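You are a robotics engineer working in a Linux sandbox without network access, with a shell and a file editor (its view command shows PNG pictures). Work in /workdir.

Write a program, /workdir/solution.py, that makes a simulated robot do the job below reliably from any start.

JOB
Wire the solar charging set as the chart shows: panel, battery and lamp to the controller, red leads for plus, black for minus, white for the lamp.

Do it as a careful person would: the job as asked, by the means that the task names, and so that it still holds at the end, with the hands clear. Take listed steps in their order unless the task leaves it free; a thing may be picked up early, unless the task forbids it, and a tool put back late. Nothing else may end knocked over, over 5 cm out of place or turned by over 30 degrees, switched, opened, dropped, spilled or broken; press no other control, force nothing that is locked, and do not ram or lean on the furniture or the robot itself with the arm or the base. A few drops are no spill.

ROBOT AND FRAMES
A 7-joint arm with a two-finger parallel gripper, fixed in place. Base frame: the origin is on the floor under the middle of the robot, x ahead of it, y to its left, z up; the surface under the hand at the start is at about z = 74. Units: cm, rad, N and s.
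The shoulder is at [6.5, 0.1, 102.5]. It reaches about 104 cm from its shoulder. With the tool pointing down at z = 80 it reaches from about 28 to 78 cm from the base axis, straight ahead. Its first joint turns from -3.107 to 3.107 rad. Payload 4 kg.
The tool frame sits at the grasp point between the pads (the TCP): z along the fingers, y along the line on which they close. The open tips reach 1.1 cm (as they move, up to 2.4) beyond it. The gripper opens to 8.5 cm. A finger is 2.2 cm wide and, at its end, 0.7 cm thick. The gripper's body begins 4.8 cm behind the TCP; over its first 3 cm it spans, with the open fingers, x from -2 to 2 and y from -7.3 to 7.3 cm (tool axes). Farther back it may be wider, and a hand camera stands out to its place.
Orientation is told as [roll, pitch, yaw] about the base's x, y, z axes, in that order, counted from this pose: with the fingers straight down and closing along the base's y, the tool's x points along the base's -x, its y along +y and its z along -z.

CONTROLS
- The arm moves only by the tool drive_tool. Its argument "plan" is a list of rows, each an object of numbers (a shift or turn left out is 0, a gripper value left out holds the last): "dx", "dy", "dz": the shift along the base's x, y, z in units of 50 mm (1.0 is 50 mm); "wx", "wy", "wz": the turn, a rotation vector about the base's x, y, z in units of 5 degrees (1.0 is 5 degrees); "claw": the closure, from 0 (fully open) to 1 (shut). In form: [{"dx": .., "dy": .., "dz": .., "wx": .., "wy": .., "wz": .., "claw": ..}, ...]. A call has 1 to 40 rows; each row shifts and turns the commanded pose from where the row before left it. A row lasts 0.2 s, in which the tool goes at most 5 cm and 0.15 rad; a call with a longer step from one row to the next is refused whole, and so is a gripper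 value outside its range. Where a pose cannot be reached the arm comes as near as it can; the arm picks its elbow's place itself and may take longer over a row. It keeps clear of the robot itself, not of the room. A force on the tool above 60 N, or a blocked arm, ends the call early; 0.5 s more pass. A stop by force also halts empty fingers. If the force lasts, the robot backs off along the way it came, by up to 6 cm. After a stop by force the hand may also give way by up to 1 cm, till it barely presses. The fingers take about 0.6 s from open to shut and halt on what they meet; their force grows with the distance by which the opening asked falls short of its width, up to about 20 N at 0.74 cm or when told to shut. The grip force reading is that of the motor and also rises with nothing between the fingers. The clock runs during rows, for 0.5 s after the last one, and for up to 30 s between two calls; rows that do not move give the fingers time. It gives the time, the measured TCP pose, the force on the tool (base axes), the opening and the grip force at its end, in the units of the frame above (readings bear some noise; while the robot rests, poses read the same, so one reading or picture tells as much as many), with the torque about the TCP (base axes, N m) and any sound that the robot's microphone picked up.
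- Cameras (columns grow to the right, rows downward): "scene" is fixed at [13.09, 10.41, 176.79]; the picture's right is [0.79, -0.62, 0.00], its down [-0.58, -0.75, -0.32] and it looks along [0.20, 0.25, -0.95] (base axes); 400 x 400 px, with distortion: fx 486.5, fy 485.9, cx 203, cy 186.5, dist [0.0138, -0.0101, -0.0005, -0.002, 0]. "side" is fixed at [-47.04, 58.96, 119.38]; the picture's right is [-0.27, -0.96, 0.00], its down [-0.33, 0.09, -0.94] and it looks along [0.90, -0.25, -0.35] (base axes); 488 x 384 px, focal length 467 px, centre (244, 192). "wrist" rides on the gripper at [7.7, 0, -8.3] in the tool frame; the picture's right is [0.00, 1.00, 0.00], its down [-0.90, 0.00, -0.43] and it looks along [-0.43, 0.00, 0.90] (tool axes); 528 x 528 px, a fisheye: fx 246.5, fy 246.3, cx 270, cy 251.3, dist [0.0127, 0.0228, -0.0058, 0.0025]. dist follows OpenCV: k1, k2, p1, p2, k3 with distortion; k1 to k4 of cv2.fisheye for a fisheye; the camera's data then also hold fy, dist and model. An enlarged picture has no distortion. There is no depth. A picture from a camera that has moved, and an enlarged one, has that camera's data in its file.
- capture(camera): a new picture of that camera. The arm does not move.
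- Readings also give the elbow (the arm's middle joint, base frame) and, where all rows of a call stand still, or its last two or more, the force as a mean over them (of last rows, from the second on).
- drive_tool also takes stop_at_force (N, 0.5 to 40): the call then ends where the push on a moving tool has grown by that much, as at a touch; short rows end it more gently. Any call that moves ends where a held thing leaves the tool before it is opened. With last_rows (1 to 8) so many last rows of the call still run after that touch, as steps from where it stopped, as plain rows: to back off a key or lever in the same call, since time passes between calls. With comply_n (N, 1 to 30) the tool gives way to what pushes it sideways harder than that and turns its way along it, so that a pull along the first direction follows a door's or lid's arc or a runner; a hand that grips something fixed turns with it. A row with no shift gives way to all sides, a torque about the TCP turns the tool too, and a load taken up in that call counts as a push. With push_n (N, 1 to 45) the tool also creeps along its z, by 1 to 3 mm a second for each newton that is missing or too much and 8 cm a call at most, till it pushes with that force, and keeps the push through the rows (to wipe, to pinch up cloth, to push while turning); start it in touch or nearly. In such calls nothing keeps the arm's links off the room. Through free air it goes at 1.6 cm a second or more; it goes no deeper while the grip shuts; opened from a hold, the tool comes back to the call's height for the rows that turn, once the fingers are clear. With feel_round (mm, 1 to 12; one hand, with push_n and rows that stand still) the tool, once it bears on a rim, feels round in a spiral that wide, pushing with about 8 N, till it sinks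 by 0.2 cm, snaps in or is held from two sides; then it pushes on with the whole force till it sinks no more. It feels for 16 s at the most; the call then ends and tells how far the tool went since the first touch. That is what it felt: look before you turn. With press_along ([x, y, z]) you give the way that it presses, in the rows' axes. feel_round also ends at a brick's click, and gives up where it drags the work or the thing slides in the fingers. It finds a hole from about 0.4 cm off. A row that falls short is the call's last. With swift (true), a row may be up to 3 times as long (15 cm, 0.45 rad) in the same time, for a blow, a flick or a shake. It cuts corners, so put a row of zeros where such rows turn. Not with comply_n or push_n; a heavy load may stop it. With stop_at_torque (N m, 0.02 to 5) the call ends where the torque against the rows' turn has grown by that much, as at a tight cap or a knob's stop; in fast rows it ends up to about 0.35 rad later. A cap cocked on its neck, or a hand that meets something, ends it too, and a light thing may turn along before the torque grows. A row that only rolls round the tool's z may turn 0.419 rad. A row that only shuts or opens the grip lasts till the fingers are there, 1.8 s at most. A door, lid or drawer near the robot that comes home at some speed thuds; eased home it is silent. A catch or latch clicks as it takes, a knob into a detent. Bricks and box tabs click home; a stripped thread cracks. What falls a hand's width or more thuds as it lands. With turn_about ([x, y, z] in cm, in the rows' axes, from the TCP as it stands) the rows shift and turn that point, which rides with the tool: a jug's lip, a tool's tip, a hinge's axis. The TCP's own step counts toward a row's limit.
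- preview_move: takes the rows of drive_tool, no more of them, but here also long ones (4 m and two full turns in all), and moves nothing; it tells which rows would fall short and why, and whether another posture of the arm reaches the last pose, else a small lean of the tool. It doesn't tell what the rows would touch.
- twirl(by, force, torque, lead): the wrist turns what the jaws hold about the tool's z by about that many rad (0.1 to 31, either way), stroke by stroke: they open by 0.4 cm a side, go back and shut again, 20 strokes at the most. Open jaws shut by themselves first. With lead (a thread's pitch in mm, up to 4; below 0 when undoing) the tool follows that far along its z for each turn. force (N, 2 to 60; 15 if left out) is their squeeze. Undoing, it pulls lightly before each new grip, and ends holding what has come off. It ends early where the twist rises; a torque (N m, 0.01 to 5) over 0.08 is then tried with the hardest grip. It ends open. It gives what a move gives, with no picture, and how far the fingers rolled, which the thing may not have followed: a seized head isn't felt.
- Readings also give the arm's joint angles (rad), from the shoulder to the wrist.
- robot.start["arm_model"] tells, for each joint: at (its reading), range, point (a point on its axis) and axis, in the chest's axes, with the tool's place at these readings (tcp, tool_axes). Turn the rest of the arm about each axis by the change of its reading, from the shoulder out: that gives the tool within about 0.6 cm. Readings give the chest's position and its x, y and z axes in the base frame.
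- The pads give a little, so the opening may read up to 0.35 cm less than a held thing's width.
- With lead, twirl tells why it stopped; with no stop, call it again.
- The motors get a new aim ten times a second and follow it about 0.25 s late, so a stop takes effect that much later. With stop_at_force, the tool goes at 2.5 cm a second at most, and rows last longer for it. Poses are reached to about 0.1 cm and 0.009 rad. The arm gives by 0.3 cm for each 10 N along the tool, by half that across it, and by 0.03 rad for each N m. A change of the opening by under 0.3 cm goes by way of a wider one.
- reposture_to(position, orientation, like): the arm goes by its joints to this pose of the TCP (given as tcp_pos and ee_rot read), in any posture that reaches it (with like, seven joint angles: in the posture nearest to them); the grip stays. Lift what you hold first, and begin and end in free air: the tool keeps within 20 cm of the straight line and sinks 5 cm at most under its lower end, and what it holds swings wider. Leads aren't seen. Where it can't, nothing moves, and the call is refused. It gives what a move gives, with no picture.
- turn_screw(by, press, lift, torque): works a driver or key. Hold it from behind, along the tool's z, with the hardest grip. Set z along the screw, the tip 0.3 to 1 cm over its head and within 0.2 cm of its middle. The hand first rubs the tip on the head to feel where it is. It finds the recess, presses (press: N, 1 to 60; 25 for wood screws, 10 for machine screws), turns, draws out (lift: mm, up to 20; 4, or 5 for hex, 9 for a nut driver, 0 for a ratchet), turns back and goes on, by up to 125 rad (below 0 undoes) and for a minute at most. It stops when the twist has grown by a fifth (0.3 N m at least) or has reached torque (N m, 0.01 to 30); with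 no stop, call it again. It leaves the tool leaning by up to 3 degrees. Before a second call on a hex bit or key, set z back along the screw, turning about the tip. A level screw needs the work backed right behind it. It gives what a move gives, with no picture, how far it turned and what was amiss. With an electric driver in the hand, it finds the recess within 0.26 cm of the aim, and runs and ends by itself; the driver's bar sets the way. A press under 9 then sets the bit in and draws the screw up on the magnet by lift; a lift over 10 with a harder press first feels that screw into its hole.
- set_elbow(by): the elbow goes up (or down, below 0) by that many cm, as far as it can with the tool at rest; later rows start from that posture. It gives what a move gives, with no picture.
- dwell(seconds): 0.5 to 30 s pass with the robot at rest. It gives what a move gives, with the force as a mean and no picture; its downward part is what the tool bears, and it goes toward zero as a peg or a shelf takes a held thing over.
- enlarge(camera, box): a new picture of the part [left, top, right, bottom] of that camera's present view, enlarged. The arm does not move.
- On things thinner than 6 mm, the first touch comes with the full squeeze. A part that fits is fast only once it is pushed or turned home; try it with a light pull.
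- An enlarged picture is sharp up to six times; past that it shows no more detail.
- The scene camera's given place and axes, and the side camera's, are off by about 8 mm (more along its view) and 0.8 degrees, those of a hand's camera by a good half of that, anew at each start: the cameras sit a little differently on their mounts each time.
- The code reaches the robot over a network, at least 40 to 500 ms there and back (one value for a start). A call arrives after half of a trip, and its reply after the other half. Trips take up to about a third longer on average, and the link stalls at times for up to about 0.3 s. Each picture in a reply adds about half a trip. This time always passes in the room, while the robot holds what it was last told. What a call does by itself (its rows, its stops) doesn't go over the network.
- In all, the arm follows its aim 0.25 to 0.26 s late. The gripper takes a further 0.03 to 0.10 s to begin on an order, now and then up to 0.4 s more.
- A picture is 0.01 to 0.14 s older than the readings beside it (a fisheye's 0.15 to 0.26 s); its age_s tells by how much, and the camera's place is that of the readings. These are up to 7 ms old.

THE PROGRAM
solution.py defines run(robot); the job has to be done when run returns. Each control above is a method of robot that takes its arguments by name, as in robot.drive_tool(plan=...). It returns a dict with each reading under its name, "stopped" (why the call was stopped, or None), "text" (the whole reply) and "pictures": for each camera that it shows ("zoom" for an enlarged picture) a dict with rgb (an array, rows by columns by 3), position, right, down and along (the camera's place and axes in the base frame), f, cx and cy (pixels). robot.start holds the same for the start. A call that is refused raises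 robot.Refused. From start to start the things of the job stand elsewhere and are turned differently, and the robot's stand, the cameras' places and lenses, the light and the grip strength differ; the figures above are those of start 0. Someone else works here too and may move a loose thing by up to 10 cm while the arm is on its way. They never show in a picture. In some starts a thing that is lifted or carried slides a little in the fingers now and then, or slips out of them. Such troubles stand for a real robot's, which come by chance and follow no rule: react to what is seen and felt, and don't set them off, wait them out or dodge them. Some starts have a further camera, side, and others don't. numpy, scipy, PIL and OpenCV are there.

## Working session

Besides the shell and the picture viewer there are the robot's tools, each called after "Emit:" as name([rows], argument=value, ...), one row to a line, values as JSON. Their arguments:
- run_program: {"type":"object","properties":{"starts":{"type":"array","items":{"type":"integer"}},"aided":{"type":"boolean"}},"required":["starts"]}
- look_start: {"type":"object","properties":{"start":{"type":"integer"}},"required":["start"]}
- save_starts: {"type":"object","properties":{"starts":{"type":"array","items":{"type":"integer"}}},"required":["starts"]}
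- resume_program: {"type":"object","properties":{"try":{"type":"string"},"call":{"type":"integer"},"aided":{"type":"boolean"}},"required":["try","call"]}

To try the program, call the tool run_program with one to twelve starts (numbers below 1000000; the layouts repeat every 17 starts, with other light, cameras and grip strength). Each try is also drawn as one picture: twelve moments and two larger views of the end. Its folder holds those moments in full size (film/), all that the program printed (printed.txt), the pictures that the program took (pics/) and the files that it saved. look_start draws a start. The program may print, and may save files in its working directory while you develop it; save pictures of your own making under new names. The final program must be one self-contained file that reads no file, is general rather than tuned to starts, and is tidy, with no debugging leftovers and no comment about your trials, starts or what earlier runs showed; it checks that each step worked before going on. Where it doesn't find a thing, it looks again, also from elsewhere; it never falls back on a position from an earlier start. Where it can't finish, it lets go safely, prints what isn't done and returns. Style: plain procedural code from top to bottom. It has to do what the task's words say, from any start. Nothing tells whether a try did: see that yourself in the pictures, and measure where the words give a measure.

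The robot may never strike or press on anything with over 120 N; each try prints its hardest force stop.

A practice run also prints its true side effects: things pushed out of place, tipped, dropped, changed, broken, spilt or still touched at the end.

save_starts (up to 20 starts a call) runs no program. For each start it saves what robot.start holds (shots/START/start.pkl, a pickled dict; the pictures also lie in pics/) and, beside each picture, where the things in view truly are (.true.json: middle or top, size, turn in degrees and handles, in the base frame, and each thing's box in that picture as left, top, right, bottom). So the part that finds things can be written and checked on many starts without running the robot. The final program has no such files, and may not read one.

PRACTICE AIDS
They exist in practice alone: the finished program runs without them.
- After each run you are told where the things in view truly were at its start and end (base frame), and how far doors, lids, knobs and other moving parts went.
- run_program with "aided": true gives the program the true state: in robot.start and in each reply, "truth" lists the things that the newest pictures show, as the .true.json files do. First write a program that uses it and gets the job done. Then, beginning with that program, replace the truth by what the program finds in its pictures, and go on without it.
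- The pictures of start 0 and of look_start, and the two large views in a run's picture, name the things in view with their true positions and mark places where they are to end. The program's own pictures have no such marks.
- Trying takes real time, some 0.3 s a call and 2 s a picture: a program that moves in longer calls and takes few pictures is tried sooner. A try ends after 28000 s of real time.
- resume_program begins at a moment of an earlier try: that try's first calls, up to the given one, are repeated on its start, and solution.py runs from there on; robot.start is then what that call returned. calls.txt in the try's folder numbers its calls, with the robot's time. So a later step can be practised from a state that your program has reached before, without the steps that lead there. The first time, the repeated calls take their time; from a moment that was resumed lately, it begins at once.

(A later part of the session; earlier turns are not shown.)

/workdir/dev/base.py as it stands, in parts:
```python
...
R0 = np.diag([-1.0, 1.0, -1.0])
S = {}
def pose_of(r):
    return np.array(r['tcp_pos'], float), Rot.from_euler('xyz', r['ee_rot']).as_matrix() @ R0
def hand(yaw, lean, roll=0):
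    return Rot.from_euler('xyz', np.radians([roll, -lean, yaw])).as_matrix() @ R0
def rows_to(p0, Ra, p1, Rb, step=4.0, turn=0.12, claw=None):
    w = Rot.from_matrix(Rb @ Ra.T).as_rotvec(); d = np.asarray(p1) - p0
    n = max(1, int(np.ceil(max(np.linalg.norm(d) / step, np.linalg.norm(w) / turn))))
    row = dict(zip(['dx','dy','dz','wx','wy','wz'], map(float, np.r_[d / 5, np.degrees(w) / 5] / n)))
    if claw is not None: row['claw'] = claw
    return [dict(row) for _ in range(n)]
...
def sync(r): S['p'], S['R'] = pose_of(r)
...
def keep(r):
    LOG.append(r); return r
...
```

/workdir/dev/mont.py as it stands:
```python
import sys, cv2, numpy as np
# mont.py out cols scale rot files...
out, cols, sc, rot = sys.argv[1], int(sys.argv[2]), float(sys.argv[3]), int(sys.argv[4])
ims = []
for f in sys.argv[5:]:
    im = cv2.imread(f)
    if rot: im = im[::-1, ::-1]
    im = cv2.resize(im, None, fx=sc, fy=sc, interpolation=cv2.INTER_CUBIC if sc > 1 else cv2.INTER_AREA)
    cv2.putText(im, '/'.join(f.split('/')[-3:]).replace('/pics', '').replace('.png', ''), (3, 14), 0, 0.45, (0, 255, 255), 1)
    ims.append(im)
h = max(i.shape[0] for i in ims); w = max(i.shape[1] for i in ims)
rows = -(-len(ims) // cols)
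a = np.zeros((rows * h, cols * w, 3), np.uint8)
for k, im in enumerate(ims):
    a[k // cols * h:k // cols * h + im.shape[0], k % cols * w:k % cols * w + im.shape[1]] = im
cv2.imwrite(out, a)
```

Emit:
run_program(starts=[0], aided=true)

```text
start 0: the program ran to its end; ended at 42 s after 23 calls; force stops 0; side effects: solar set red lead1 a is still touched; picture: runs/004_start0/film.png
truly, at the start (base frame, cm): red patch lead middle [11.8, 46.9, 74.3]; red lead plug middle [17.9, 55.7, 74.6], turned -53.0 degrees; red lead plug middle [21.9, 50.3, 74.6], turned -53.0 degrees; black patch lead middle [25.7, 33.3, 74.3]; black lead plug middle [32.2, 41.8, 74.6], turned -56.0 degrees; black lead plug middle [36.0, 36.2, 74.6], turned -56.0 degrees; white patch lead middle [28.9, 28.8, 74.3]; white lead plug middle [34.6, 39.2, 74.6], turned -45.0 degrees; white lead plug middle [39.3, 34.4, 74.6], turned -45.0 degrees; black patch lead middle [39.5, 19.4, 74.4]; black lead plug middle [42.0, 29.7, 74.6], turned -31.0 degrees; black lead plug middle [47.7, 26.3, 74.6], turned -35.0 degrees; red patch lead middle [46.3, 16.9, 74.3]; red lead plug middle [53.8, 24.6, 74.6], turned -62.0 degrees; red lead plug middle [56.8, 18.5, 74.6], turned -63.0 degrees; red lamp block middle [-2.5, 54.2, 76.3], turned -45.0 degrees
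truly, at the end (base frame, cm): red patch lead middle [14.3, 51.6, 75.8]; red lead plug middle [23.5, 59.9, 78.3], turned -45.0 degrees; red lead plug middle [23.3, 49.8, 74.6], turned -68.0 degrees; black patch lead middle [25.7, 33.3, 74.3]; black lead plug middle [32.2, 41.8, 74.6], turned -56.0 degrees; black lead plug middle [36.0, 36.2, 74.6], turned -56.0 degrees; white patch lead middle [28.9, 28.8, 74.3]; white lead plug middle [34.6, 39.2, 74.6], turned -45.0 degrees; white lead plug middle [39.3, 34.4, 74.6], turned -45.0 degrees; black patch lead middle [39.5, 19.4, 74.4]; black lead plug middle [42.0, 29.7, 74.6], turned -31.0 degrees; black lead plug middle [47.7, 26.3, 74.6], turned -35.0 degrees; red patch lead middle [46.3, 16.9, 74.3]; red lead plug middle [53.8, 24.6, 74.6], turned -62.0 degrees; red lead plug middle [56.8, 18.5, 74.6], turned -63.0 degrees; link block middle [11.2, 68.0, 75.9], turned -45.0 degrees
91 54.96 76.7 ] err [-0.08  0.06 -0.02] [ 0.002 -0.003 -0.002] None F [0.21, -0.05, 0.08] [-0.02, -0.02, 0.0] 2.71 0.0 []
go [16.91 54.96 76.7 ] err [-0.07  0.05 -0.02] [ 0.002 -0.003 -0.002] None F [-0.05, 0.17, 0.23] [-0.01, -0.03, 0.01] 1.24 19.8 []
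time_s: 25.2
tcp_pos: [16.84, 55.01, 76.68]
ee_rot: [0.0, -0.265, 0.644]
contact_force: [0.5, 0.5, 0.5]
mean force: [-0.05, 0.17, 0.23]
wrist_torque: [-0.01, -0.03, 0.01]
opening: 1.24
grip_force: 19.8
joint angles: [1.848, 0.888, 0.604, 1.665, 2.627, -0.552, -0.412]
elbow: [-2.5, 31.69, 128.59]
joints allow a turn about the tool's z of: [3.142, -3.84]
chest position: [0.0, -0.0, 102.47]
chest axes: [[1.0, 0.0, 0.0], [0.0, 1.0, 0.0], [0.0, 0.0, 1.0]]
go [16.91 54.96 80.4 ] err [-0.01  0.03 -0.01] [ 0.002 -0.003 -0.002] None F [-0.39, -0.24, 0.67] [0.02, -0.04, 0.0] 1.24 19.8 []
go [20.76 56.65 80.4 ] err [ 0.04 -0.04 -0.01] [ 0.004  0.003 -0.   ] None F [0.19, 0.51, -0.42] [0.01, 0.03, -0.02] 1.24 19.9 []
go [22.95 58.84 80.4 ] err [-0.87 -0.81 -0.09] [-0.001  0.006 -0.002] stopped in row 13: the force on the tool changed by as much as was asked; the commanded pose now lies on the row's line, as far along as the tool got F [0.6, -1.4, -0.8] [0.02, 0.05, 0.01] 1.24 19.5 []
time_s: 34.8
tcp_pos: [22.08, 58.03, 80.31]
ee_rot: [0.004, -0.257, 0.782]
contact_force: [0.6, -1.4, -0.8]
wrist_torque: [0.02, 0.05, 0.01]
opening: 1.24
grip_force: 19.5
joint angles: [1.696, 0.862, 0.569, 1.522, 2.665, -0.667, -0.215]
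elbow: [2.4, 32.23, 129.63]
joints allow a turn about the tool's z of: [3.316, -3.491]
chest position: [0.0, -0.0, 102.47]
chest axes: [[1.0, 0.0, 0.0], [0.0, 1.0, 0.0], [0.0, 0.0, 1.0]]
stopped in row 13: the force on the tool changed by as much as was asked; the commanded pose now lies on the row's line, as far along as the tool got
time_s: 41.3
tcp_pos: [22.67, 59.14, 80.42]
ee_rot: [0.005, -0.222, 0.796]
contact_force: [-1.0, -0.4, -0.6]
mean force: [-5.26, -5.35, 0.67]
wrist_torque: [0.02, 0.0, 0.0]
opening: 1.19
grip_force: 19.5
joint angles: [1.658, 0.888, 0.56, 1.44, 2.662, -0.747, -0.195]
elbow: [3.98, 32.83, 128.63]
joints allow a turn about the tool's z of: [3.316, -3.491]
the tool went since the first touch: [0.61, 1.01, 0.13]
chest position: [0.0, -0.0, 102.47]
chest axes: [[1.0, 0.0, 0.0], [0.0, 1.0, 0.0], [0.0, 0.0, 1.0]]
stopped in row 3: it sank and bears again, or is held from two sides; the commanded pose is now the measured one
-0.4081843098733917 1.6110990729768184 0.020000000000010232
```

```bash
cd /workdir; head -22 runs/004_start0/printed.txt; P=runs/004_start0/pics; ls $P/*.png; python3 dev/mont.py view/a.png 4 0.8 0 $(ls $P/*.png | grep -v 000_)
```

```text
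go [16.89 54.94 84.7 ] err [-0.07  0.16 -0.06] [ 0.002 -0.003  0.   ] None F [-0.64, 0.76, -0.43] [0.0, 0.03, 0.02] 2.71 0.1 []
go [16.89 54.94 77.7 ] err [0.05 0.07 0.05] [ 0.002 -0.003 -0.002] None F [-0.14, 0.4, -0.5] [-0.02, -0.01, -0.03] 2.71 0.0 []
go [16.89 54.94 75.7 ] err [0.02 0.02 0.85] [ 0.002 -0.003  0.   ] stopped in row 9: the force on the tool changed by as much as was asked; the commanded pose now lies on the row's line, as far along as the tool got F [-0.5, 0.2, 1.4] [0.0, 0.03, 0.0] 2.71 0.0 []
time_s: 22.2
tcp_pos: [16.91, 54.96, 76.55]
ee_rot: [0.0, -0.265, 0.646]
contact_force: [-0.5, 0.2, 1.4]
wrist_torque: [0.0, 0.03, 0.0]
opening: 2.71
grip_force: 0.0
joint angles: [1.845, 0.89, 0.602, 1.667, 2.625, -0.548, -0.408]
elbow: [-2.16, 31.69, 128.6]
joints allow a turn about the tool's z of: [3.142, -3.84]
chest position: [0.0, -0.0, 102.47]
chest axes: [[1.0, 0.0, 0.0], [0.0, 1.0, 0.0], [0.0, 0.0, 1.0]]
stopped in row 9: the force on the tool changed by as much as was asked; the commanded pose now lies on the row's line, as far along as the tool got
go [16.91 54.96 76.7 ] err [-0.08  0.06 -0.02] [ 0.002 -0.003 -0.002] None F [0.21, -0.05, 0.08] [-0.02, -0.02, 0.0] 2.71 0.0 []
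go [16.91 54.96 76.7 ] err [-0.07  0.05 -0.02] [ 0.002 -0.003 -0.002] None F [-0.05, 0.17, 0.23] [-0.01, -0.03, 0.01] 1.24 19.8 []
time_s: 25.2
tcp_pos: [16.84, 55.01, 76.68]
ee_rot: [0.0, -0.265, 0.644]
contact_force: [0.5, 0.5, 0.5]
runs/004_start0/pics/000_scene.png
runs/004_start0/pics/000_side.png
runs/004_start0/pics/000_wrist.png
runs/004_start0/pics/004_wrist.png
runs/004_start0/pics/006_zoom.png
runs/004_start0/pics/012_zoom.png
runs/004_start0/pics/013_zoom.png
runs/004_start0/pics/015_zoom.png
runs/004_start0/pics/016_zoom.png
runs/004_start0/pics/018_wrist.png
runs/004_start0/pics/019_zoom.png
runs/004_start0/pics/021_zoom.png
runs/004_start0/pics/023_zoom.png
runs/004_start0/pics/024_zoom.png
runs/004_start0/pics/027_zoom.png
runs/004_start0/pics/028_zoom.png
```

View /workdir/view/a.png

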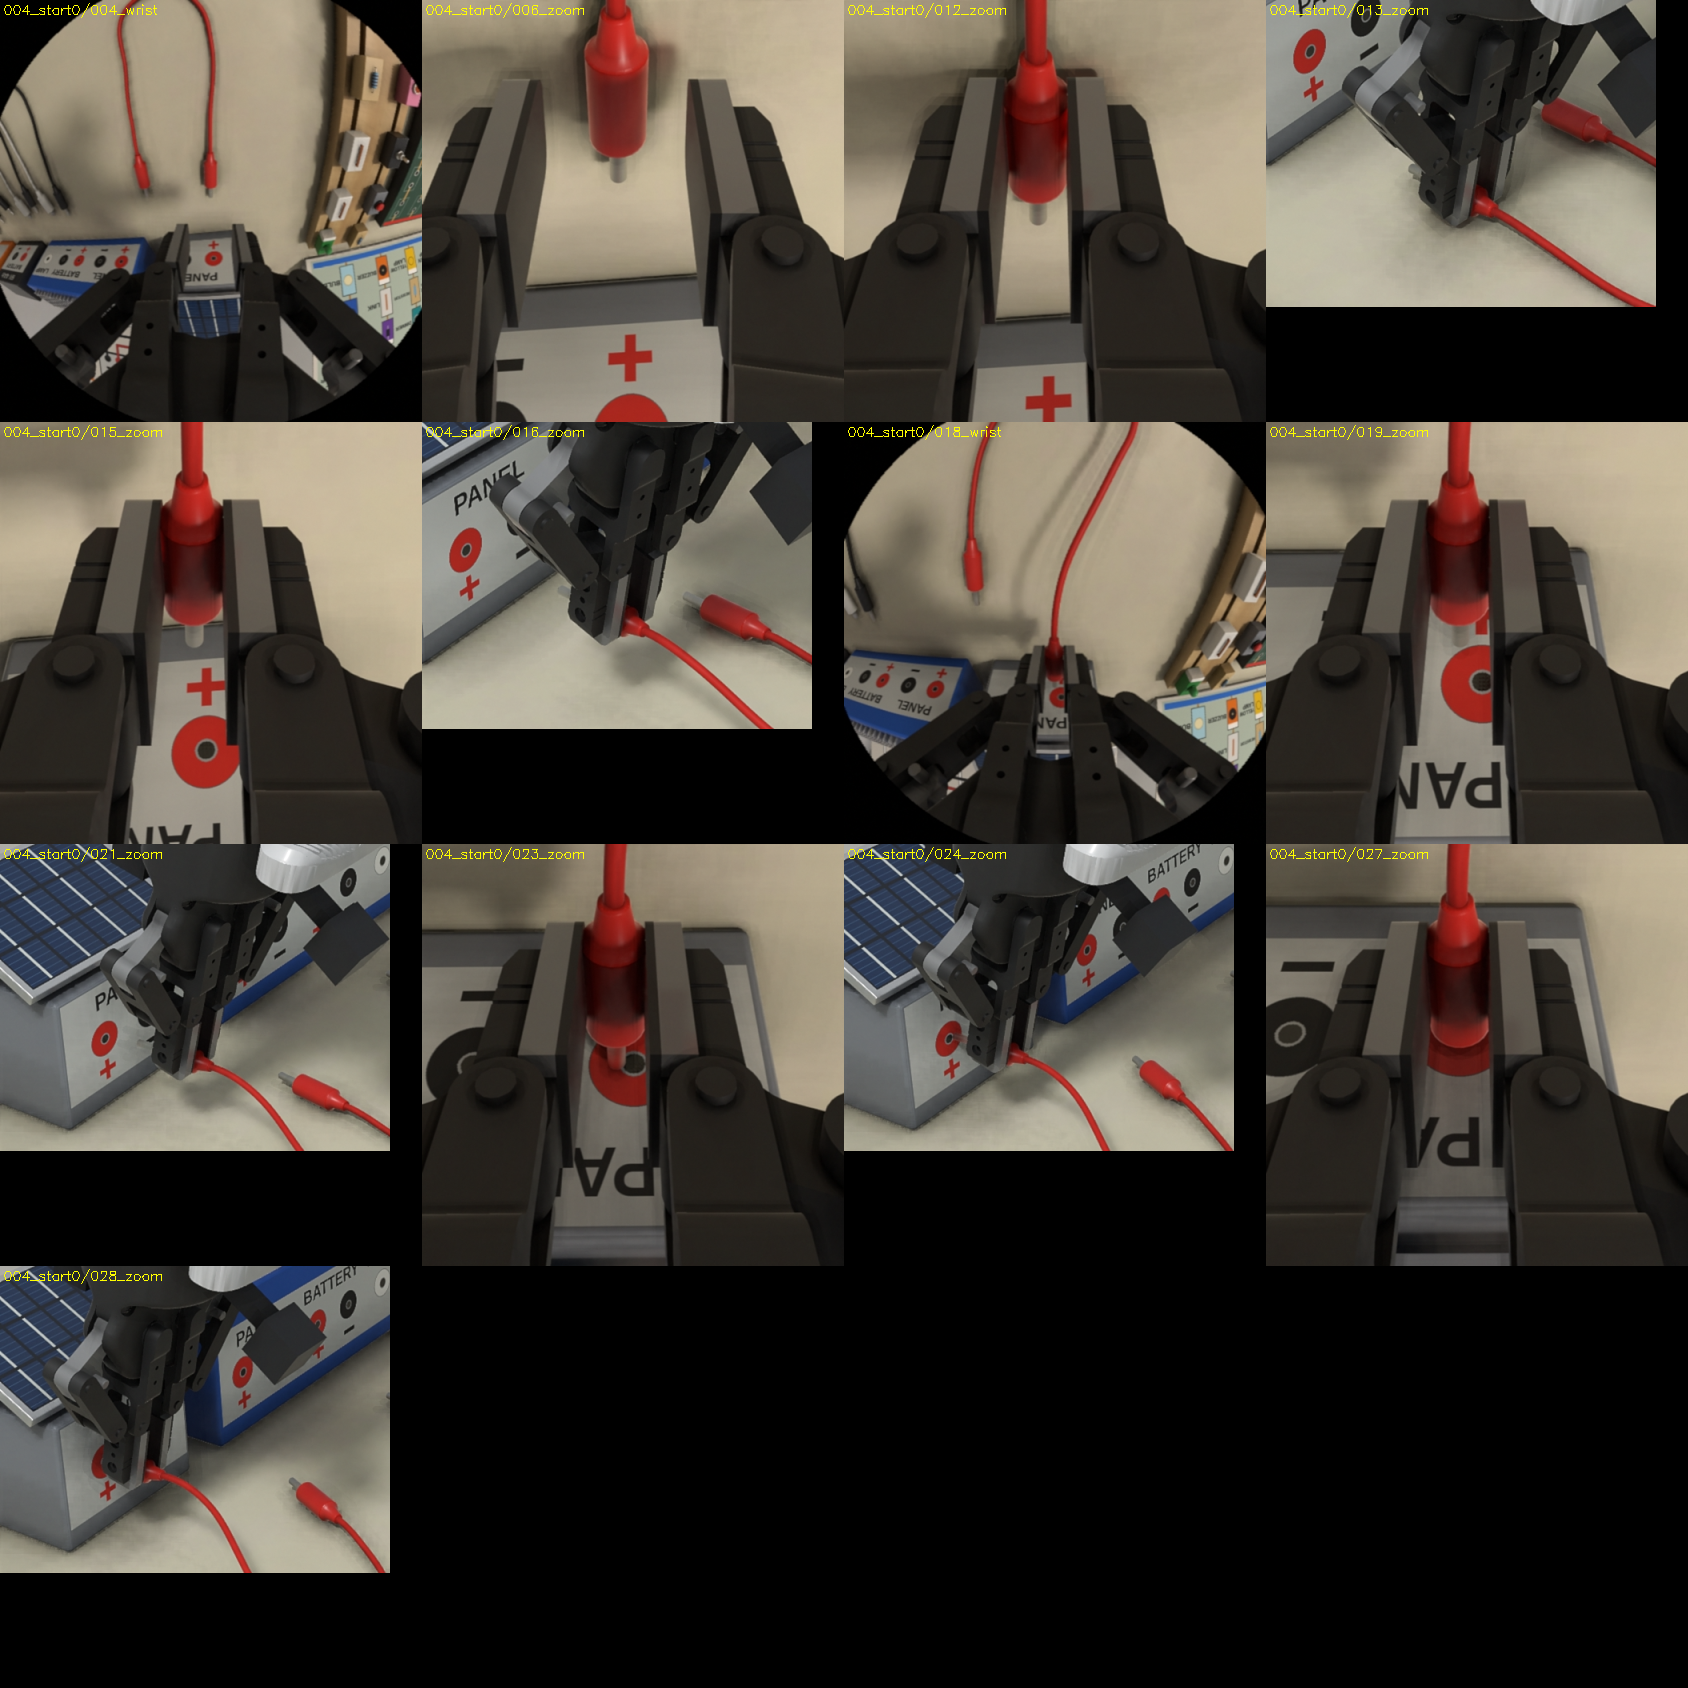

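```bash
cd /workdir; cat runs/004_start0/calls.txt; cat dev/base.py > solution.py; cat >> solution.py <<'EOF'
def run(robot):
    r = robot.start; sync(r)
    n = np.array([1, 1, 0]) / 2**.5; t = np.array([1, -1, 0]) / 2**.5; z = np.array([0, 0, 1.0])
    def W(a, b, h): return a*t + (60.0+b)*n + h*z
    # tip in tool frame
    Rg = Rot.from_euler('xyz', [0.0, -0.265, 0.644]).as_matrix() @ R0
    u = np.array([np.cos(0.644), np.sin(0.644), 0])
    tip = Rg.T @ (np.array([17.9, 55.7, 74.6]) + 2.6*u - [16.84, 55.01, 76.68]); tip[1] = 0
    print('tip', tip)
    def step(depth, R, a=0, h=0, **kw):
        p = W(-25.74 + a, depth, 78.3 + h) - R @ tip
        r = robot.drive_tool(plan=rows_to(S['p'], S['R'], p, R, step=kw.pop('step', 1)) + [{}] * 4, **kw)
        S['p'], S['R'] = p, R
        if r['stopped']: sync(r)
        q, Q = pose_of(r); e = q + Q @ tip - W(-25.74, 0, 78.3); F = np.array(r.get('mean force', r['contact_force']))
        print('cmd %.2f tip %.2f %.2f %.2f  F %.1f %.1f %.1f' % (depth, e @ t, e @ n, e @ z, F @ t, F @ n, F @ z), r['ee_rot'], r['opening'], (r['stopped'] or '')[:50], [l for l in r['text'].split('\n') if 'sound' in l or 'click' in l or 'heard' in l])
        return r
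    R = hand(45, 15)
    step(-0.6, R)
    for d in np.arange(-0.2, 2.05, 0.15): r = step(d, R)
    print([x for x in r])
    for d in np.arange(1.9, -0.3, -0.1): step(d, R)
    step(-0.6, R)
    keep(robot.enlarge(camera='wrist', box=[226, 250, 314, 338]))
EOF
```

```text
1 14.4 s reposture_to
2 17.2 s drive_tool
3 17.5 s capture
4 19.3 s drive_tool
5 19.6 s enlarge
6 22.2 s drive_tool
7 23.6 s drive_tool
8 25.2 s drive_tool
9 25.5 s enlarge
10 26.0 s enlarge
11 27.6 s drive_tool
12 27.9 s enlarge
13 28.3 s enlarge
14 30.0 s drive_tool
15 30.3 s capture
16 30.8 s enlarge
17 31.2 s enlarge
18 34.8 s drive_tool
19 35.1 s enlarge
20 35.5 s enlarge
21 41.3 s drive_tool
22 41.6 s enlarge
23 42.1 s enlarge
```

Emit:
resume_program(try="runs/004_start0", call=14, aided=true)

```text
start 0: the program ran to its end; ended at 100 s after 40 calls; force stops 0; side effects: solar set red lead1 a is still touched; picture: runs/005_start0/film.png
truly, at the start (base frame, cm): red patch lead middle [11.8, 46.9, 74.3]; red lead plug middle [17.9, 55.7, 74.6], turned -53.0 degrees; red lead plug middle [21.9, 50.3, 74.6], turned -53.0 degrees; black patch lead middle [25.7, 33.3, 74.3]; black lead plug middle [32.2, 41.8, 74.6], turned -56.0 degrees; black lead plug middle [36.0, 36.2, 74.6], turned -56.0 degrees; white patch lead middle [28.9, 28.8, 74.3]; white lead plug middle [34.6, 39.2, 74.6], turned -45.0 degrees; white lead plug middle [39.3, 34.4, 74.6], turned -45.0 degrees; black patch lead middle [39.5, 19.4, 74.4]; black lead plug middle [42.0, 29.7, 74.6], turned -31.0 degrees; black lead plug middle [47.7, 26.3, 74.6], turned -35.0 degrees; red patch lead middle [46.3, 16.9, 74.3]; red lead plug middle [53.8, 24.6, 74.6], turned -62.0 degrees; red lead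 plug middle [56.8, 18.5, 74.6], turned -63.0 degrees; red lamp block middle [-2.5, 54.2, 76.3], turned -45.0 degrees
truly, at the end (base frame, cm): red patch lead middle [13.5, 50.5, 75.8]; red lead plug middle [21.9, 58.4, 78.3], turned -46.0 degrees; red lead plug middle [23.3, 50.0, 74.6], turned -67.0 degrees; black patch lead middle [25.7, 33.3, 74.3]; black lead plug middle [32.2, 41.8, 74.6], turned -56.0 degrees; black lead plug middle [36.0, 36.2, 74.6], turned -56.0 degrees; white patch lead middle [28.9, 28.8, 74.3]; white lead plug middle [34.6, 39.2, 74.6], turned -45.0 degrees; white lead plug middle [39.3, 34.4, 74.6], turned -45.0 degrees; black patch lead middle [39.5, 19.4, 74.4]; black lead plug middle [42.0, 29.7, 74.6], turned -31.0 degrees; black lead plug middle [47.7, 26.3, 74.6], turned -35.0 degrees; red patch lead middle [46.3, 16.9, 74.3]; red lead plug middle [53.8, 24.6, 74.6], turned -62.0 degrees; red lead plug middle [56.8, 18.5, 74.6], turned -63.0 degrees; link block middle [11.2, 68.0, 75.9], turned -45.0 degrees
.782] 1.24  []
cmd 1.15 tip -0.06 0.98 -0.02  F -1.4 -2.9 0.2 [0.002, -0.251, 0.782] 1.24  []
cmd 1.30 tip -0.07 1.17 -0.02  F -1.1 -2.7 0.4 [0.002, -0.251, 0.782] 1.24  []
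cmd 1.45 tip -0.06 1.37 -0.04  F -1.9 -2.6 0.2 [0.002, -0.253, 0.782] 1.24  []
cmd 1.60 tip -0.06 1.39 -0.04  F -1.4 -4.1 0.8 [0.002, -0.251, 0.782] 1.24  []
cmd 1.75 tip -0.08 1.49 -0.08  F -0.6 -6.3 1.4 [0.0, -0.25, 0.782] 1.24  []
cmd 1.90 tip -0.08 1.52 -0.08  F -0.6 -7.0 0.9 [0.0, -0.246, 0.782] 1.24  []
['stopped', 'text', 'time_s', 'tcp_pos', 'ee_rot', 'contact_force', 'mean force', 'wrist_torque', 'opening', 'grip_force', 'joint angles', 'elbow', "joints allow a turn about the tool's z of", 'chest position', 'chest axes', 'truth', 'pictures']
cmd 1.90 tip -0.08 1.53 -0.08  F -0.4 -6.6 0.6 [0.0, -0.246, 0.782] 1.24  []
cmd 1.80 tip -0.08 1.53 -0.09  F -0.9 -6.9 0.6 [0.0, -0.246, 0.782] 1.24  []
cmd 1.70 tip -0.08 1.53 -0.09  F -1.5 -3.5 -0.5 [0.001, -0.25, 0.783] 1.24  []
cmd 1.60 tip -0.08 1.53 -0.08  F -2.0 -2.1 -1.2 [0.001, -0.251, 0.783] 1.24  []
cmd 1.50 tip -0.08 1.53 -0.08  F -2.7 -0.3 -1.9 [0.002, -0.253, 0.784] 1.24  []
cmd 1.40 tip -0.07 1.53 -0.06  F -2.0 1.5 -2.6 [0.001, -0.255, 0.782] 1.24  []
cmd 1.30 tip -0.07 1.53 -0.05  F -2.0 1.3 -2.0 [0.001, -0.255, 0.782] 1.24  []
cmd 1.20 tip -0.07 1.53 -0.02  F -2.1 3.1 -2.9 [0.002, -0.258, 0.782] 1.24  []
cmd 1.10 tip -0.08 1.44 0.02  F -2.7 5.1 -2.5 [0.004, -0.262, 0.782] 1.24  []
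cmd 1.00 tip -0.06 1.24 0.03  F -2.0 3.3 -1.3 [0.002, -0.258, 0.782] 1.24  []
cmd 0.90 tip -0.06 1.18 0.06  F -1.1 3.4 -1.4 [0.002, -0.26, 0.78] 1.24  []
cmd 0.80 tip -0.04 1.11 0.07  F -1.8 3.9 -1.3 [0.003, -0.261, 0.782] 1.24  []
cmd 0.70 tip -0.07 0.66 0.00  F 0.1 0.5 0.0 [0.0, -0.255, 0.78] 1.24  []
cmd 0.60 tip -0.08 0.66 0.01  F 0.1 -0.5 0.0 [0.0, -0.255, 0.78] 1.24  []
cmd 0.50 tip -0.05 0.54 0.01  F -0.1 0.4 -0.4 [0.0, -0.255, 0.78] 1.24  []
cmd 0.40 tip -0.03 0.44 -0.01  F -0.1 0.1 0.1 [0.0, -0.255, 0.78] 1.24  []
cmd 0.30 tip -0.02 0.37 0.00  F 0.2 -0.0 -0.4 [0.0, -0.255, 0.78] 1.24  []
cmd 0.20 tip -0.01 0.25 -0.01  F -0.2 0.0 -0.1 [0.0, -0.255, 0.78] 1.24  []
cmd 0.10 tip -0.09 0.11 -0.03  F 0.0 -0.0 -0.2 [0.0, -0.255, 0.78] 1.24  []
cmd -0.00 tip -0.08 0.02 -0.04  F 0.2 0.0 -0.1 [0.0, -0.255, 0.78] 1.24  []
cmd -0.10 tip -0.07 -0.08 -0.06  F 0.0 0.3 0.0 [0.0, -0.255, 0.78] 1.24  []
cmd -0.20 tip -0.06 -0.19 0.05  F -0.1 0.2 -0.1 [0.0, -0.255, 0.78] 1.24  []
cmd -0.60 tip -0.11 -0.64 0.04  F -0.0 -0.1 0.2 [0.0, -0.255, 0.78] 1.24  []
```

```bash
cd /workdir; head -14 runs/005_start0/printed.txt
```

```text
tip [-3.18237537  0.          3.01887498]
cmd -0.60 tip 0.06 -0.73 -0.05  F -0.1 0.2 -0.2 [0.0, -0.255, 0.78] 1.24  []
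cmd -0.20 tip -0.02 -0.28 -0.05  F -0.3 -0.1 -0.1 [0.0, -0.255, 0.78] 1.24  []
cmd -0.05 tip -0.03 -0.17 -0.04  F 0.0 -0.1 -0.1 [0.0, -0.255, 0.78] 1.24  []
cmd 0.10 tip -0.08 0.05 0.05  F 0.2 0.1 -0.2 [0.0, -0.255, 0.78] 1.24  []
cmd 0.25 tip 0.00 0.20 -0.05  F -0.1 -0.0 -0.3 [0.0, -0.255, 0.78] 1.24  []
cmd 0.40 tip -0.05 0.35 -0.02  F -0.2 -0.1 -0.2 [0.0, -0.255, 0.78] 1.24  []
cmd 0.55 tip 0.02 0.49 -0.01  F -0.2 -0.2 -0.1 [0.0, -0.255, 0.78] 1.24  []
cmd 0.70 tip -0.04 0.65 -0.07  F -0.4 -1.8 -1.1 [0.0, -0.251, 0.78] 1.24  []
cmd 0.85 tip -0.05 0.89 0.01  F -1.0 -1.5 -1.1 [0.002, -0.255, 0.78] 1.24  []
cmd 1.00 tip -0.05 0.91 0.00  F -1.3 -1.7 0.1 [0.002, -0.253, 0.782] 1.24  []
cmd 1.15 tip -0.06 0.98 -0.02  F -1.4 -2.9 0.2 [0.002, -0.251, 0.782] 1.24  []
cmd 1.30 tip -0.07 1.17 -0.02  F -1.1 -2.7 0.4 [0.002, -0.251, 0.782] 1.24  []
cmd 1.45 tip -0.06 1.37 -0.04  F -1.9 -2.6 0.2 [0.002, -0.253, 0.782] 1.24  []
```

```bash
cd /workdir; python3 - <<'EOF'
s=open('solution.py').read()
i=s.index("    R = hand(45, 15)\n    step(-0.6")
s=s[:i]+'''    for a, h, yaw, lean in [(0.1,0,45,15),(0.2,0,45,15),(0.3,0,45,15),(0,0.15,45,15),(0,-0.15,45,15),(0,0.25,45,15),(0,-0.25,45,15),(0,0,45,20),(0,0,45,25),(0,0,45,30),(0,0,45,10),(0,0,52,15),(0,0,60,15)]:
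        print('---', a, h, yaw, lean)
        R = hand(yaw, lean)
        step(-0.8, R, a, h)
        step(2.1, R, a, h, step=0.2, stop_at_force=8)
        x = robot.enlarge(camera='wrist', box=[226, 250, 314, 338])
        print([(k['centre'], k['yaw'], k['tilt']) for k in x['truth'] if k['name'] == 'red lead plug' and k['centre'][2] > 76] if 'truth' in x else list(x))
        step(-0.8, R, a, h, step=0.3)
'''
open('solution.py','w').write(s)
EOF
```

```text
(no output)
```

Emit:
resume_program(try="runs/004_start0", call=14, aided=true)

```text
start 0: the program ran to its end; ended at 143 s after 52 calls; force stops 0; side effects: solar set red lead1 a is still touched; picture: runs/006_start0/film.png
truly, at the start (base frame, cm): red patch lead middle [11.8, 46.9, 74.3]; red lead plug middle [17.9, 55.7, 74.6], turned -53.0 degrees; red lead plug middle [21.9, 50.3, 74.6], turned -53.0 degrees; black patch lead middle [25.7, 33.3, 74.3]; black lead plug middle [32.2, 41.8, 74.6], turned -56.0 degrees; black lead plug middle [36.0, 36.2, 74.6], turned -56.0 degrees; white patch lead middle [28.9, 28.8, 74.3]; white lead plug middle [34.6, 39.2, 74.6], turned -45.0 degrees; white lead plug middle [39.3, 34.4, 74.6], turned -45.0 degrees; black patch lead middle [39.5, 19.4, 74.4]; black lead plug middle [42.0, 29.7, 74.6], turned -31.0 degrees; black lead plug middle [47.7, 26.3, 74.6], turned -35.0 degrees; red patch lead middle [46.3, 16.9, 74.3]; red lead plug middle [53.8, 24.6, 74.6], turned -62.0 degrees; red lead plug middle [56.8, 18.5, 74.6], turned -63.0 degrees; red lamp block middle [-2.5, 54.2, 76.3], turned -45.0 degrees
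truly, at the end (base frame, cm): red patch lead middle [14.8, 49.2, 75.9]; red lead plug middle [22.5, 57.8, 78.2], turned -30.0 degrees; red lead plug middle [23.9, 49.9, 74.6], turned -62.0 degrees; black patch lead middle [25.7, 33.3, 74.3]; black lead plug middle [32.2, 41.8, 74.6], turned -56.0 degrees; black lead plug middle [36.0, 36.2, 74.6], turned -56.0 degrees; white patch lead middle [28.9, 28.8, 74.3]; white lead plug middle [34.6, 39.2, 74.6], turned -45.0 degrees; white lead plug middle [39.3, 34.4, 74.6], turned -45.0 degrees; black patch lead middle [39.5, 19.4, 74.4]; black lead plug middle [42.0, 29.7, 74.6], turned -31.0 degrees; black lead plug middle [47.7, 26.3, 74.6], turned -35.0 degrees; red patch lead middle [46.3, 16.9, 74.3]; red lead plug middle [53.8, 24.6, 74.6], turned -62.0 degrees; red lead plug middle [56.8, 18.5, 74.6], turned -63.0 degrees; link block middle [11.2, 68.0, 75.9], turned -45.0 degrees
11: the force on the tool changed b []
[([22.7, 59.2, 78.5], -45.0, 90)]
cmd -0.80 tip -0.03 -0.70 0.30  F -0.1 0.1 -0.2 [-0.002, -0.267, 0.787] 1.24  []
--- 0 -0.25 45 15
cmd -0.80 tip -0.06 -0.67 -0.10  F 0.0 -0.2 -0.1 [-0.002, -0.267, 0.787] 1.24  []
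cmd 2.10 tip -0.08 1.64 -0.16  F -0.7 -0.8 -0.8 [-0.002, -0.258, 0.791] 1.24 stopped in row 16: the force on the tool changed b []
[([23.5, 60.0, 78.2], -45.0, 91)]
cmd -0.80 tip 0.07 -0.84 -0.26  F 0.0 0.1 -0.2 [-0.002, -0.265, 0.789] 1.24  []
--- 0 0 45 20
cmd -0.80 tip 0.04 -0.86 0.01  F -0.2 0.2 -0.1 [0.0, -0.352, 0.789] 1.24  []
cmd 2.10 tip -0.06 1.43 -0.04  F -0.8 -1.1 -0.8 [0.0, -0.342, 0.791] 1.24 stopped in row 16: the force on the tool changed b []
[([23.4, 59.8, 78.0], -45.0, 94)]
cmd -0.80 tip -0.01 -0.76 -0.05  F -0.1 0.1 -0.3 [0.0, -0.354, 0.78] 1.24  []
--- 0 0 45 25
cmd -0.80 tip 0.03 -0.77 -0.07  F -0.1 0.2 -0.2 [-0.002, -0.44, 0.789] 1.24  []
cmd 2.10 tip -0.06 1.02 -0.13  F -1.3 1.0 -0.4 [-0.001, -0.431, 0.791] 1.24 stopped in row 13: the force on the tool changed b []
[([23.1, 59.5, 77.7], -43.0, 101)]
cmd -0.80 tip 0.04 -0.91 0.11  F -0.1 0.0 -0.3 [-0.002, -0.44, 0.782] 1.2  []
--- 0 0 45 30
cmd -0.80 tip 0.10 -0.88 0.11  F -0.2 0.2 0.1 [0.002, -0.536, 0.778] 1.2  []
cmd 2.10 tip -0.04 0.92 -0.03  F -1.5 -1.2 -3.1 [0.002, -0.522, 0.786] 1.22 stopped in row 14: the force on the tool changed b []
[([23.0, 59.5, 77.6], -43.0, 104)]
cmd -0.80 tip 0.15 -0.79 0.11  F -0.1 0.2 -0.0 [0.002, -0.531, 0.778] 1.22  []
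--- 0 0 45 10
cmd -0.80 tip 0.20 -0.86 0.22  F -0.1 -0.4 -0.1 [-0.003, -0.185, 0.782] 1.22  []
cmd 2.10 tip -0.02 1.22 0.02  F -2.3 2.3 -1.2 [0.0, -0.183, 0.786] 1.22 stopped in row 14: the force on the tool changed b []
[([23.2, 59.7, 78.5], -46.0, 82)]
cmd -0.80 tip 0.15 -0.90 0.04  F -0.2 0.1 -0.2 [-0.002, -0.176, 0.778] 1.22  []
--- 0 0 52 15
cmd -0.80 tip 0.14 -0.86 0.06  F 0.1 -0.2 -0.2 [-0.005, -0.265, 0.902] 1.22  []
cmd 2.10 tip -0.09 1.32 0.06  F -1.6 3.1 -2.2 [0.0, -0.26, 0.906] 1.22 stopped in row 14: the force on the tool changed b []
[([23.5, 59.6, 78.3], -39.0, 87)]
cmd -0.80 tip 0.20 -1.01 0.03  F 0.3 0.2 -0.1 [-0.005, -0.265, 0.904] 1.22  []
--- 0 0 60 15
cmd -0.80 tip 0.21 -1.00 0.05  F 0.1 0.2 -0.1 [0.0, -0.265, 1.039] 1.22  []
cmd 2.10 tip 0.17 0.51 0.02  F -0.5 -0.8 0.2 [0.002, -0.256, 1.04] 1.22 stopped in row 12: the force on the tool changed b []
[([23.4, 58.6, 78.3], -31.0, 87)]
cmd -0.80 tip 0.15 -0.68 -0.03  F -0.0 -0.1 -0.1 [-0.01, -0.272, 1.052] 1.22  []
```

```bash
cd /workdir; cat runs/006_start0/printed.txt
```

```text
tip [-3.18237537  0.          3.01887498]
--- 0.1 0 45 15
cmd -0.80 tip 0.13 -0.93 -0.05  F -0.1 0.2 -0.2 [0.0, -0.255, 0.78] 1.24  []
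cmd 2.10 tip -0.08 1.59 -0.15  F -0.9 -7.6 1.1 [0.0, -0.246, 0.784] 1.24 stopped in row 17: the force on the tool changed b []
[([23.5, 60.0, 78.2], -45.0, 89)]
cmd -0.80 tip 0.12 -0.89 -0.03  F -0.2 -0.2 0.1 [0.003, -0.262, 0.785] 1.24  []
--- 0.2 0 45 15
cmd -0.80 tip 0.21 -0.86 0.08  F -0.0 -0.1 -0.0 [0.003, -0.262, 0.785] 1.24  []
cmd 2.10 tip 0.21 0.47 -0.14  F -0.6 -0.7 0.5 [0.002, -0.253, 0.786] 1.24 stopped in row 11: the force on the tool changed b []
[([22.9, 59.0, 78.2], -45.0, 90)]
cmd -0.80 tip 0.24 -0.72 0.18  F -0.0 -0.0 -0.2 [-0.005, -0.271, 0.787] 1.24  []
--- 0.3 0 45 15
cmd -0.80 tip 0.34 -0.69 0.15  F -0.1 -0.1 0.0 [-0.007, -0.271, 0.787] 1.24  []
cmd 2.10 tip 0.37 0.49 0.09  F 0.0 -1.4 -1.0 [-0.007, -0.269, 0.785] 1.24 stopped in row 10: the force on the tool changed b []
[([23.0, 58.9, 78.4], -45.0, 92)]
cmd -0.80 tip 0.18 -0.76 0.05  F 0.1 -0.0 -0.1 [0.002, -0.267, 0.784] 1.24  []
--- 0 0.15 45 15
cmd -0.80 tip -0.03 -0.78 0.25  F 0.1 -0.1 0.0 [0.004, -0.267, 0.784] 1.24  []
cmd 2.10 tip -0.10 0.49 0.14  F -0.1 -1.9 -0.7 [0.0, -0.256, 0.784] 1.24 stopped in row 10: the force on the tool changed b []
[([22.7, 59.2, 78.5], -45.0, 92)]
cmd -0.80 tip 0.01 -0.91 0.23  F 0.1 0.1 -0.2 [0.002, -0.265, 0.784] 1.24  []
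--- 0 -0.15 45 15
cmd -0.80 tip 0.01 -0.89 -0.09  F -0.0 0.3 -0.3 [0.002, -0.265, 0.784] 1.24  []
cmd 2.10 tip -0.08 1.60 -0.18  F -0.0 -7.5 0.6 [0.002, -0.255, 0.794] 1.24 stopped in row 17: the force on the tool changed b []
[([23.5, 60.0, 78.2], -45.0, 90)]
cmd -0.80 tip -0.13 -0.83 -0.20  F 0.1 -0.2 0.1 [0.002, -0.256, 0.786] 1.24  []
--- 0 0.25 45 15
cmd -0.80 tip -0.09 -0.83 0.21  F -0.1 0.0 -0.0 [0.002, -0.256, 0.786] 1.24  []
cmd 2.10 tip -0.02 0.50 0.18  F 0.2 -1.9 -0.9 [0.002, -0.258, 0.785] 1.24 stopped in row 11: the force on the tool changed b []
[([22.7, 59.2, 78.5], -45.0, 90)]
cmd -0.80 tip -0.03 -0.70 0.30  F -0.1 0.1 -0.2 [-0.002, -0.267, 0.787] 1.24  []
--- 0 -0.25 45 15
cmd -0.80 tip -0.06 -0.67 -0.10  F 0.0 -0.2 -0.1 [-0.002, -0.267, 0.787] 1.24  []
cmd 2.10 tip -0.08 1.64 -0.16  F -0.7 -0.8 -0.8 [-0.002, -0.258, 0.791] 1.24 stopped in row 16: the force on the tool changed b []
[([23.5, 60.0, 78.2], -45.0, 91)]
cmd -0.80 tip 0.07 -0.84 -0.26  F 0.0 0.1 -0.2 [-0.002, -0.265, 0.789] 1.24  []
--- 0 0 45 20
cmd -0.80 tip 0.04 -0.86 0.01  F -0.2 0.2 -0.1 [0.0, -0.352, 0.789] 1.24  []
cmd 2.10 tip -0.06 1.43 -0.04  F -0.8 -1.1 -0.8 [0.0, -0.342, 0.791] 1.24 stopped in row 16: the force on the tool changed b []
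[([23.4, 59.8, 78.0], -45.0, 94)]
cmd -0.80 tip -0.01 -0.76 -0.05  F -0.1 0.1 -0.3 [0.0, -0.354, 0.78] 1.24  []
--- 0 0 45 25
cmd -0.80 tip 0.03 -0.77 -0.07  F -0.1 0.2 -0.2 [-0.002, -0.44, 0.789] 1.24  []
cmd 2.10 tip -0.06 1.02 -0.13  F -1.3 1.0 -0.4 [-0.001, -0.431, 0.791] 1.24 stopped in row 13: the force on the tool changed b []
[([23.1, 59.5, 77.7], -43.0, 101)]
cmd -0.80 tip 0.04 -0.91 0.11  F -0.1 0.0 -0.3 [-0.002, -0.44, 0.782] 1.2  []
--- 0 0 45 30
cmd -0.80 tip 0.10 -0.88 0.11  F -0.2 0.2 0.1 [0.002, -0.536, 0.778] 1.2  []
cmd 2.10 tip -0.04 0.92 -0.03  F -1.5 -1.2 -3.1 [0.002, -0.522, 0.786] 1.22 stopped in row 14: the force on the tool changed b []
[([23.0, 59.5, 77.6], -43.0, 104)]
cmd -0.80 tip 0.15 -0.79 0.11  F -0.1 0.2 -0.0 [0.002, -0.531, 0.778] 1.22  []
--- 0 0 45 10
cmd -0.80 tip 0.20 -0.86 0.22  F -0.1 -0.4 -0.1 [-0.003, -0.185, 0.782] 1.22  []
cmd 2.10 tip -0.02 1.22 0.02  F -2.3 2.3 -1.2 [0.0, -0.183, 0.786] 1.22 stopped in row 14: the force on the tool changed b []
[([23.2, 59.7, 78.5], -46.0, 82)]
cmd -0.80 tip 0.15 -0.90 0.04  F -0.2 0.1 -0.2 [-0.002, -0.176, 0.778] 1.22  []
--- 0 0 52 15
cmd -0.80 tip 0.14 -0.86 0.06  F 0.1 -0.2 -0.2 [-0.005, -0.265, 0.902] 1.22  []
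cmd 2.10 tip -0.09 1.32 0.06  F -1.6 3.1 -2.2 [0.0, -0.26, 0.906] 1.22 stopped in row 14: the force on the tool changed b []
[([23.5, 59.6, 78.3], -39.0, 87)]
cmd -0.80 tip 0.20 -1.01 0.03  F 0.3 0.2 -0.1 [-0.005, -0.265, 0.904] 1.22  []
--- 0 0 60 15
cmd -0.80 tip 0.21 -1.00 0.05  F 0.1 0.2 -0.1 [0.0, -0.265, 1.039] 1.22  []
cmd 2.10 tip 0.17 0.51 0.02  F -0.5 -0.8 0.2 [0.002, -0.256, 1.04] 1.22 stopped in row 12: the force on the tool changed b []
[([23.4, 58.6, 78.3], -31.0, 87)]
cmd -0.80 tip 0.15 -0.68 -0.03  F -0.0 -0.1 -0.1 [-0.01, -0.272, 1.052] 1.22  []
```

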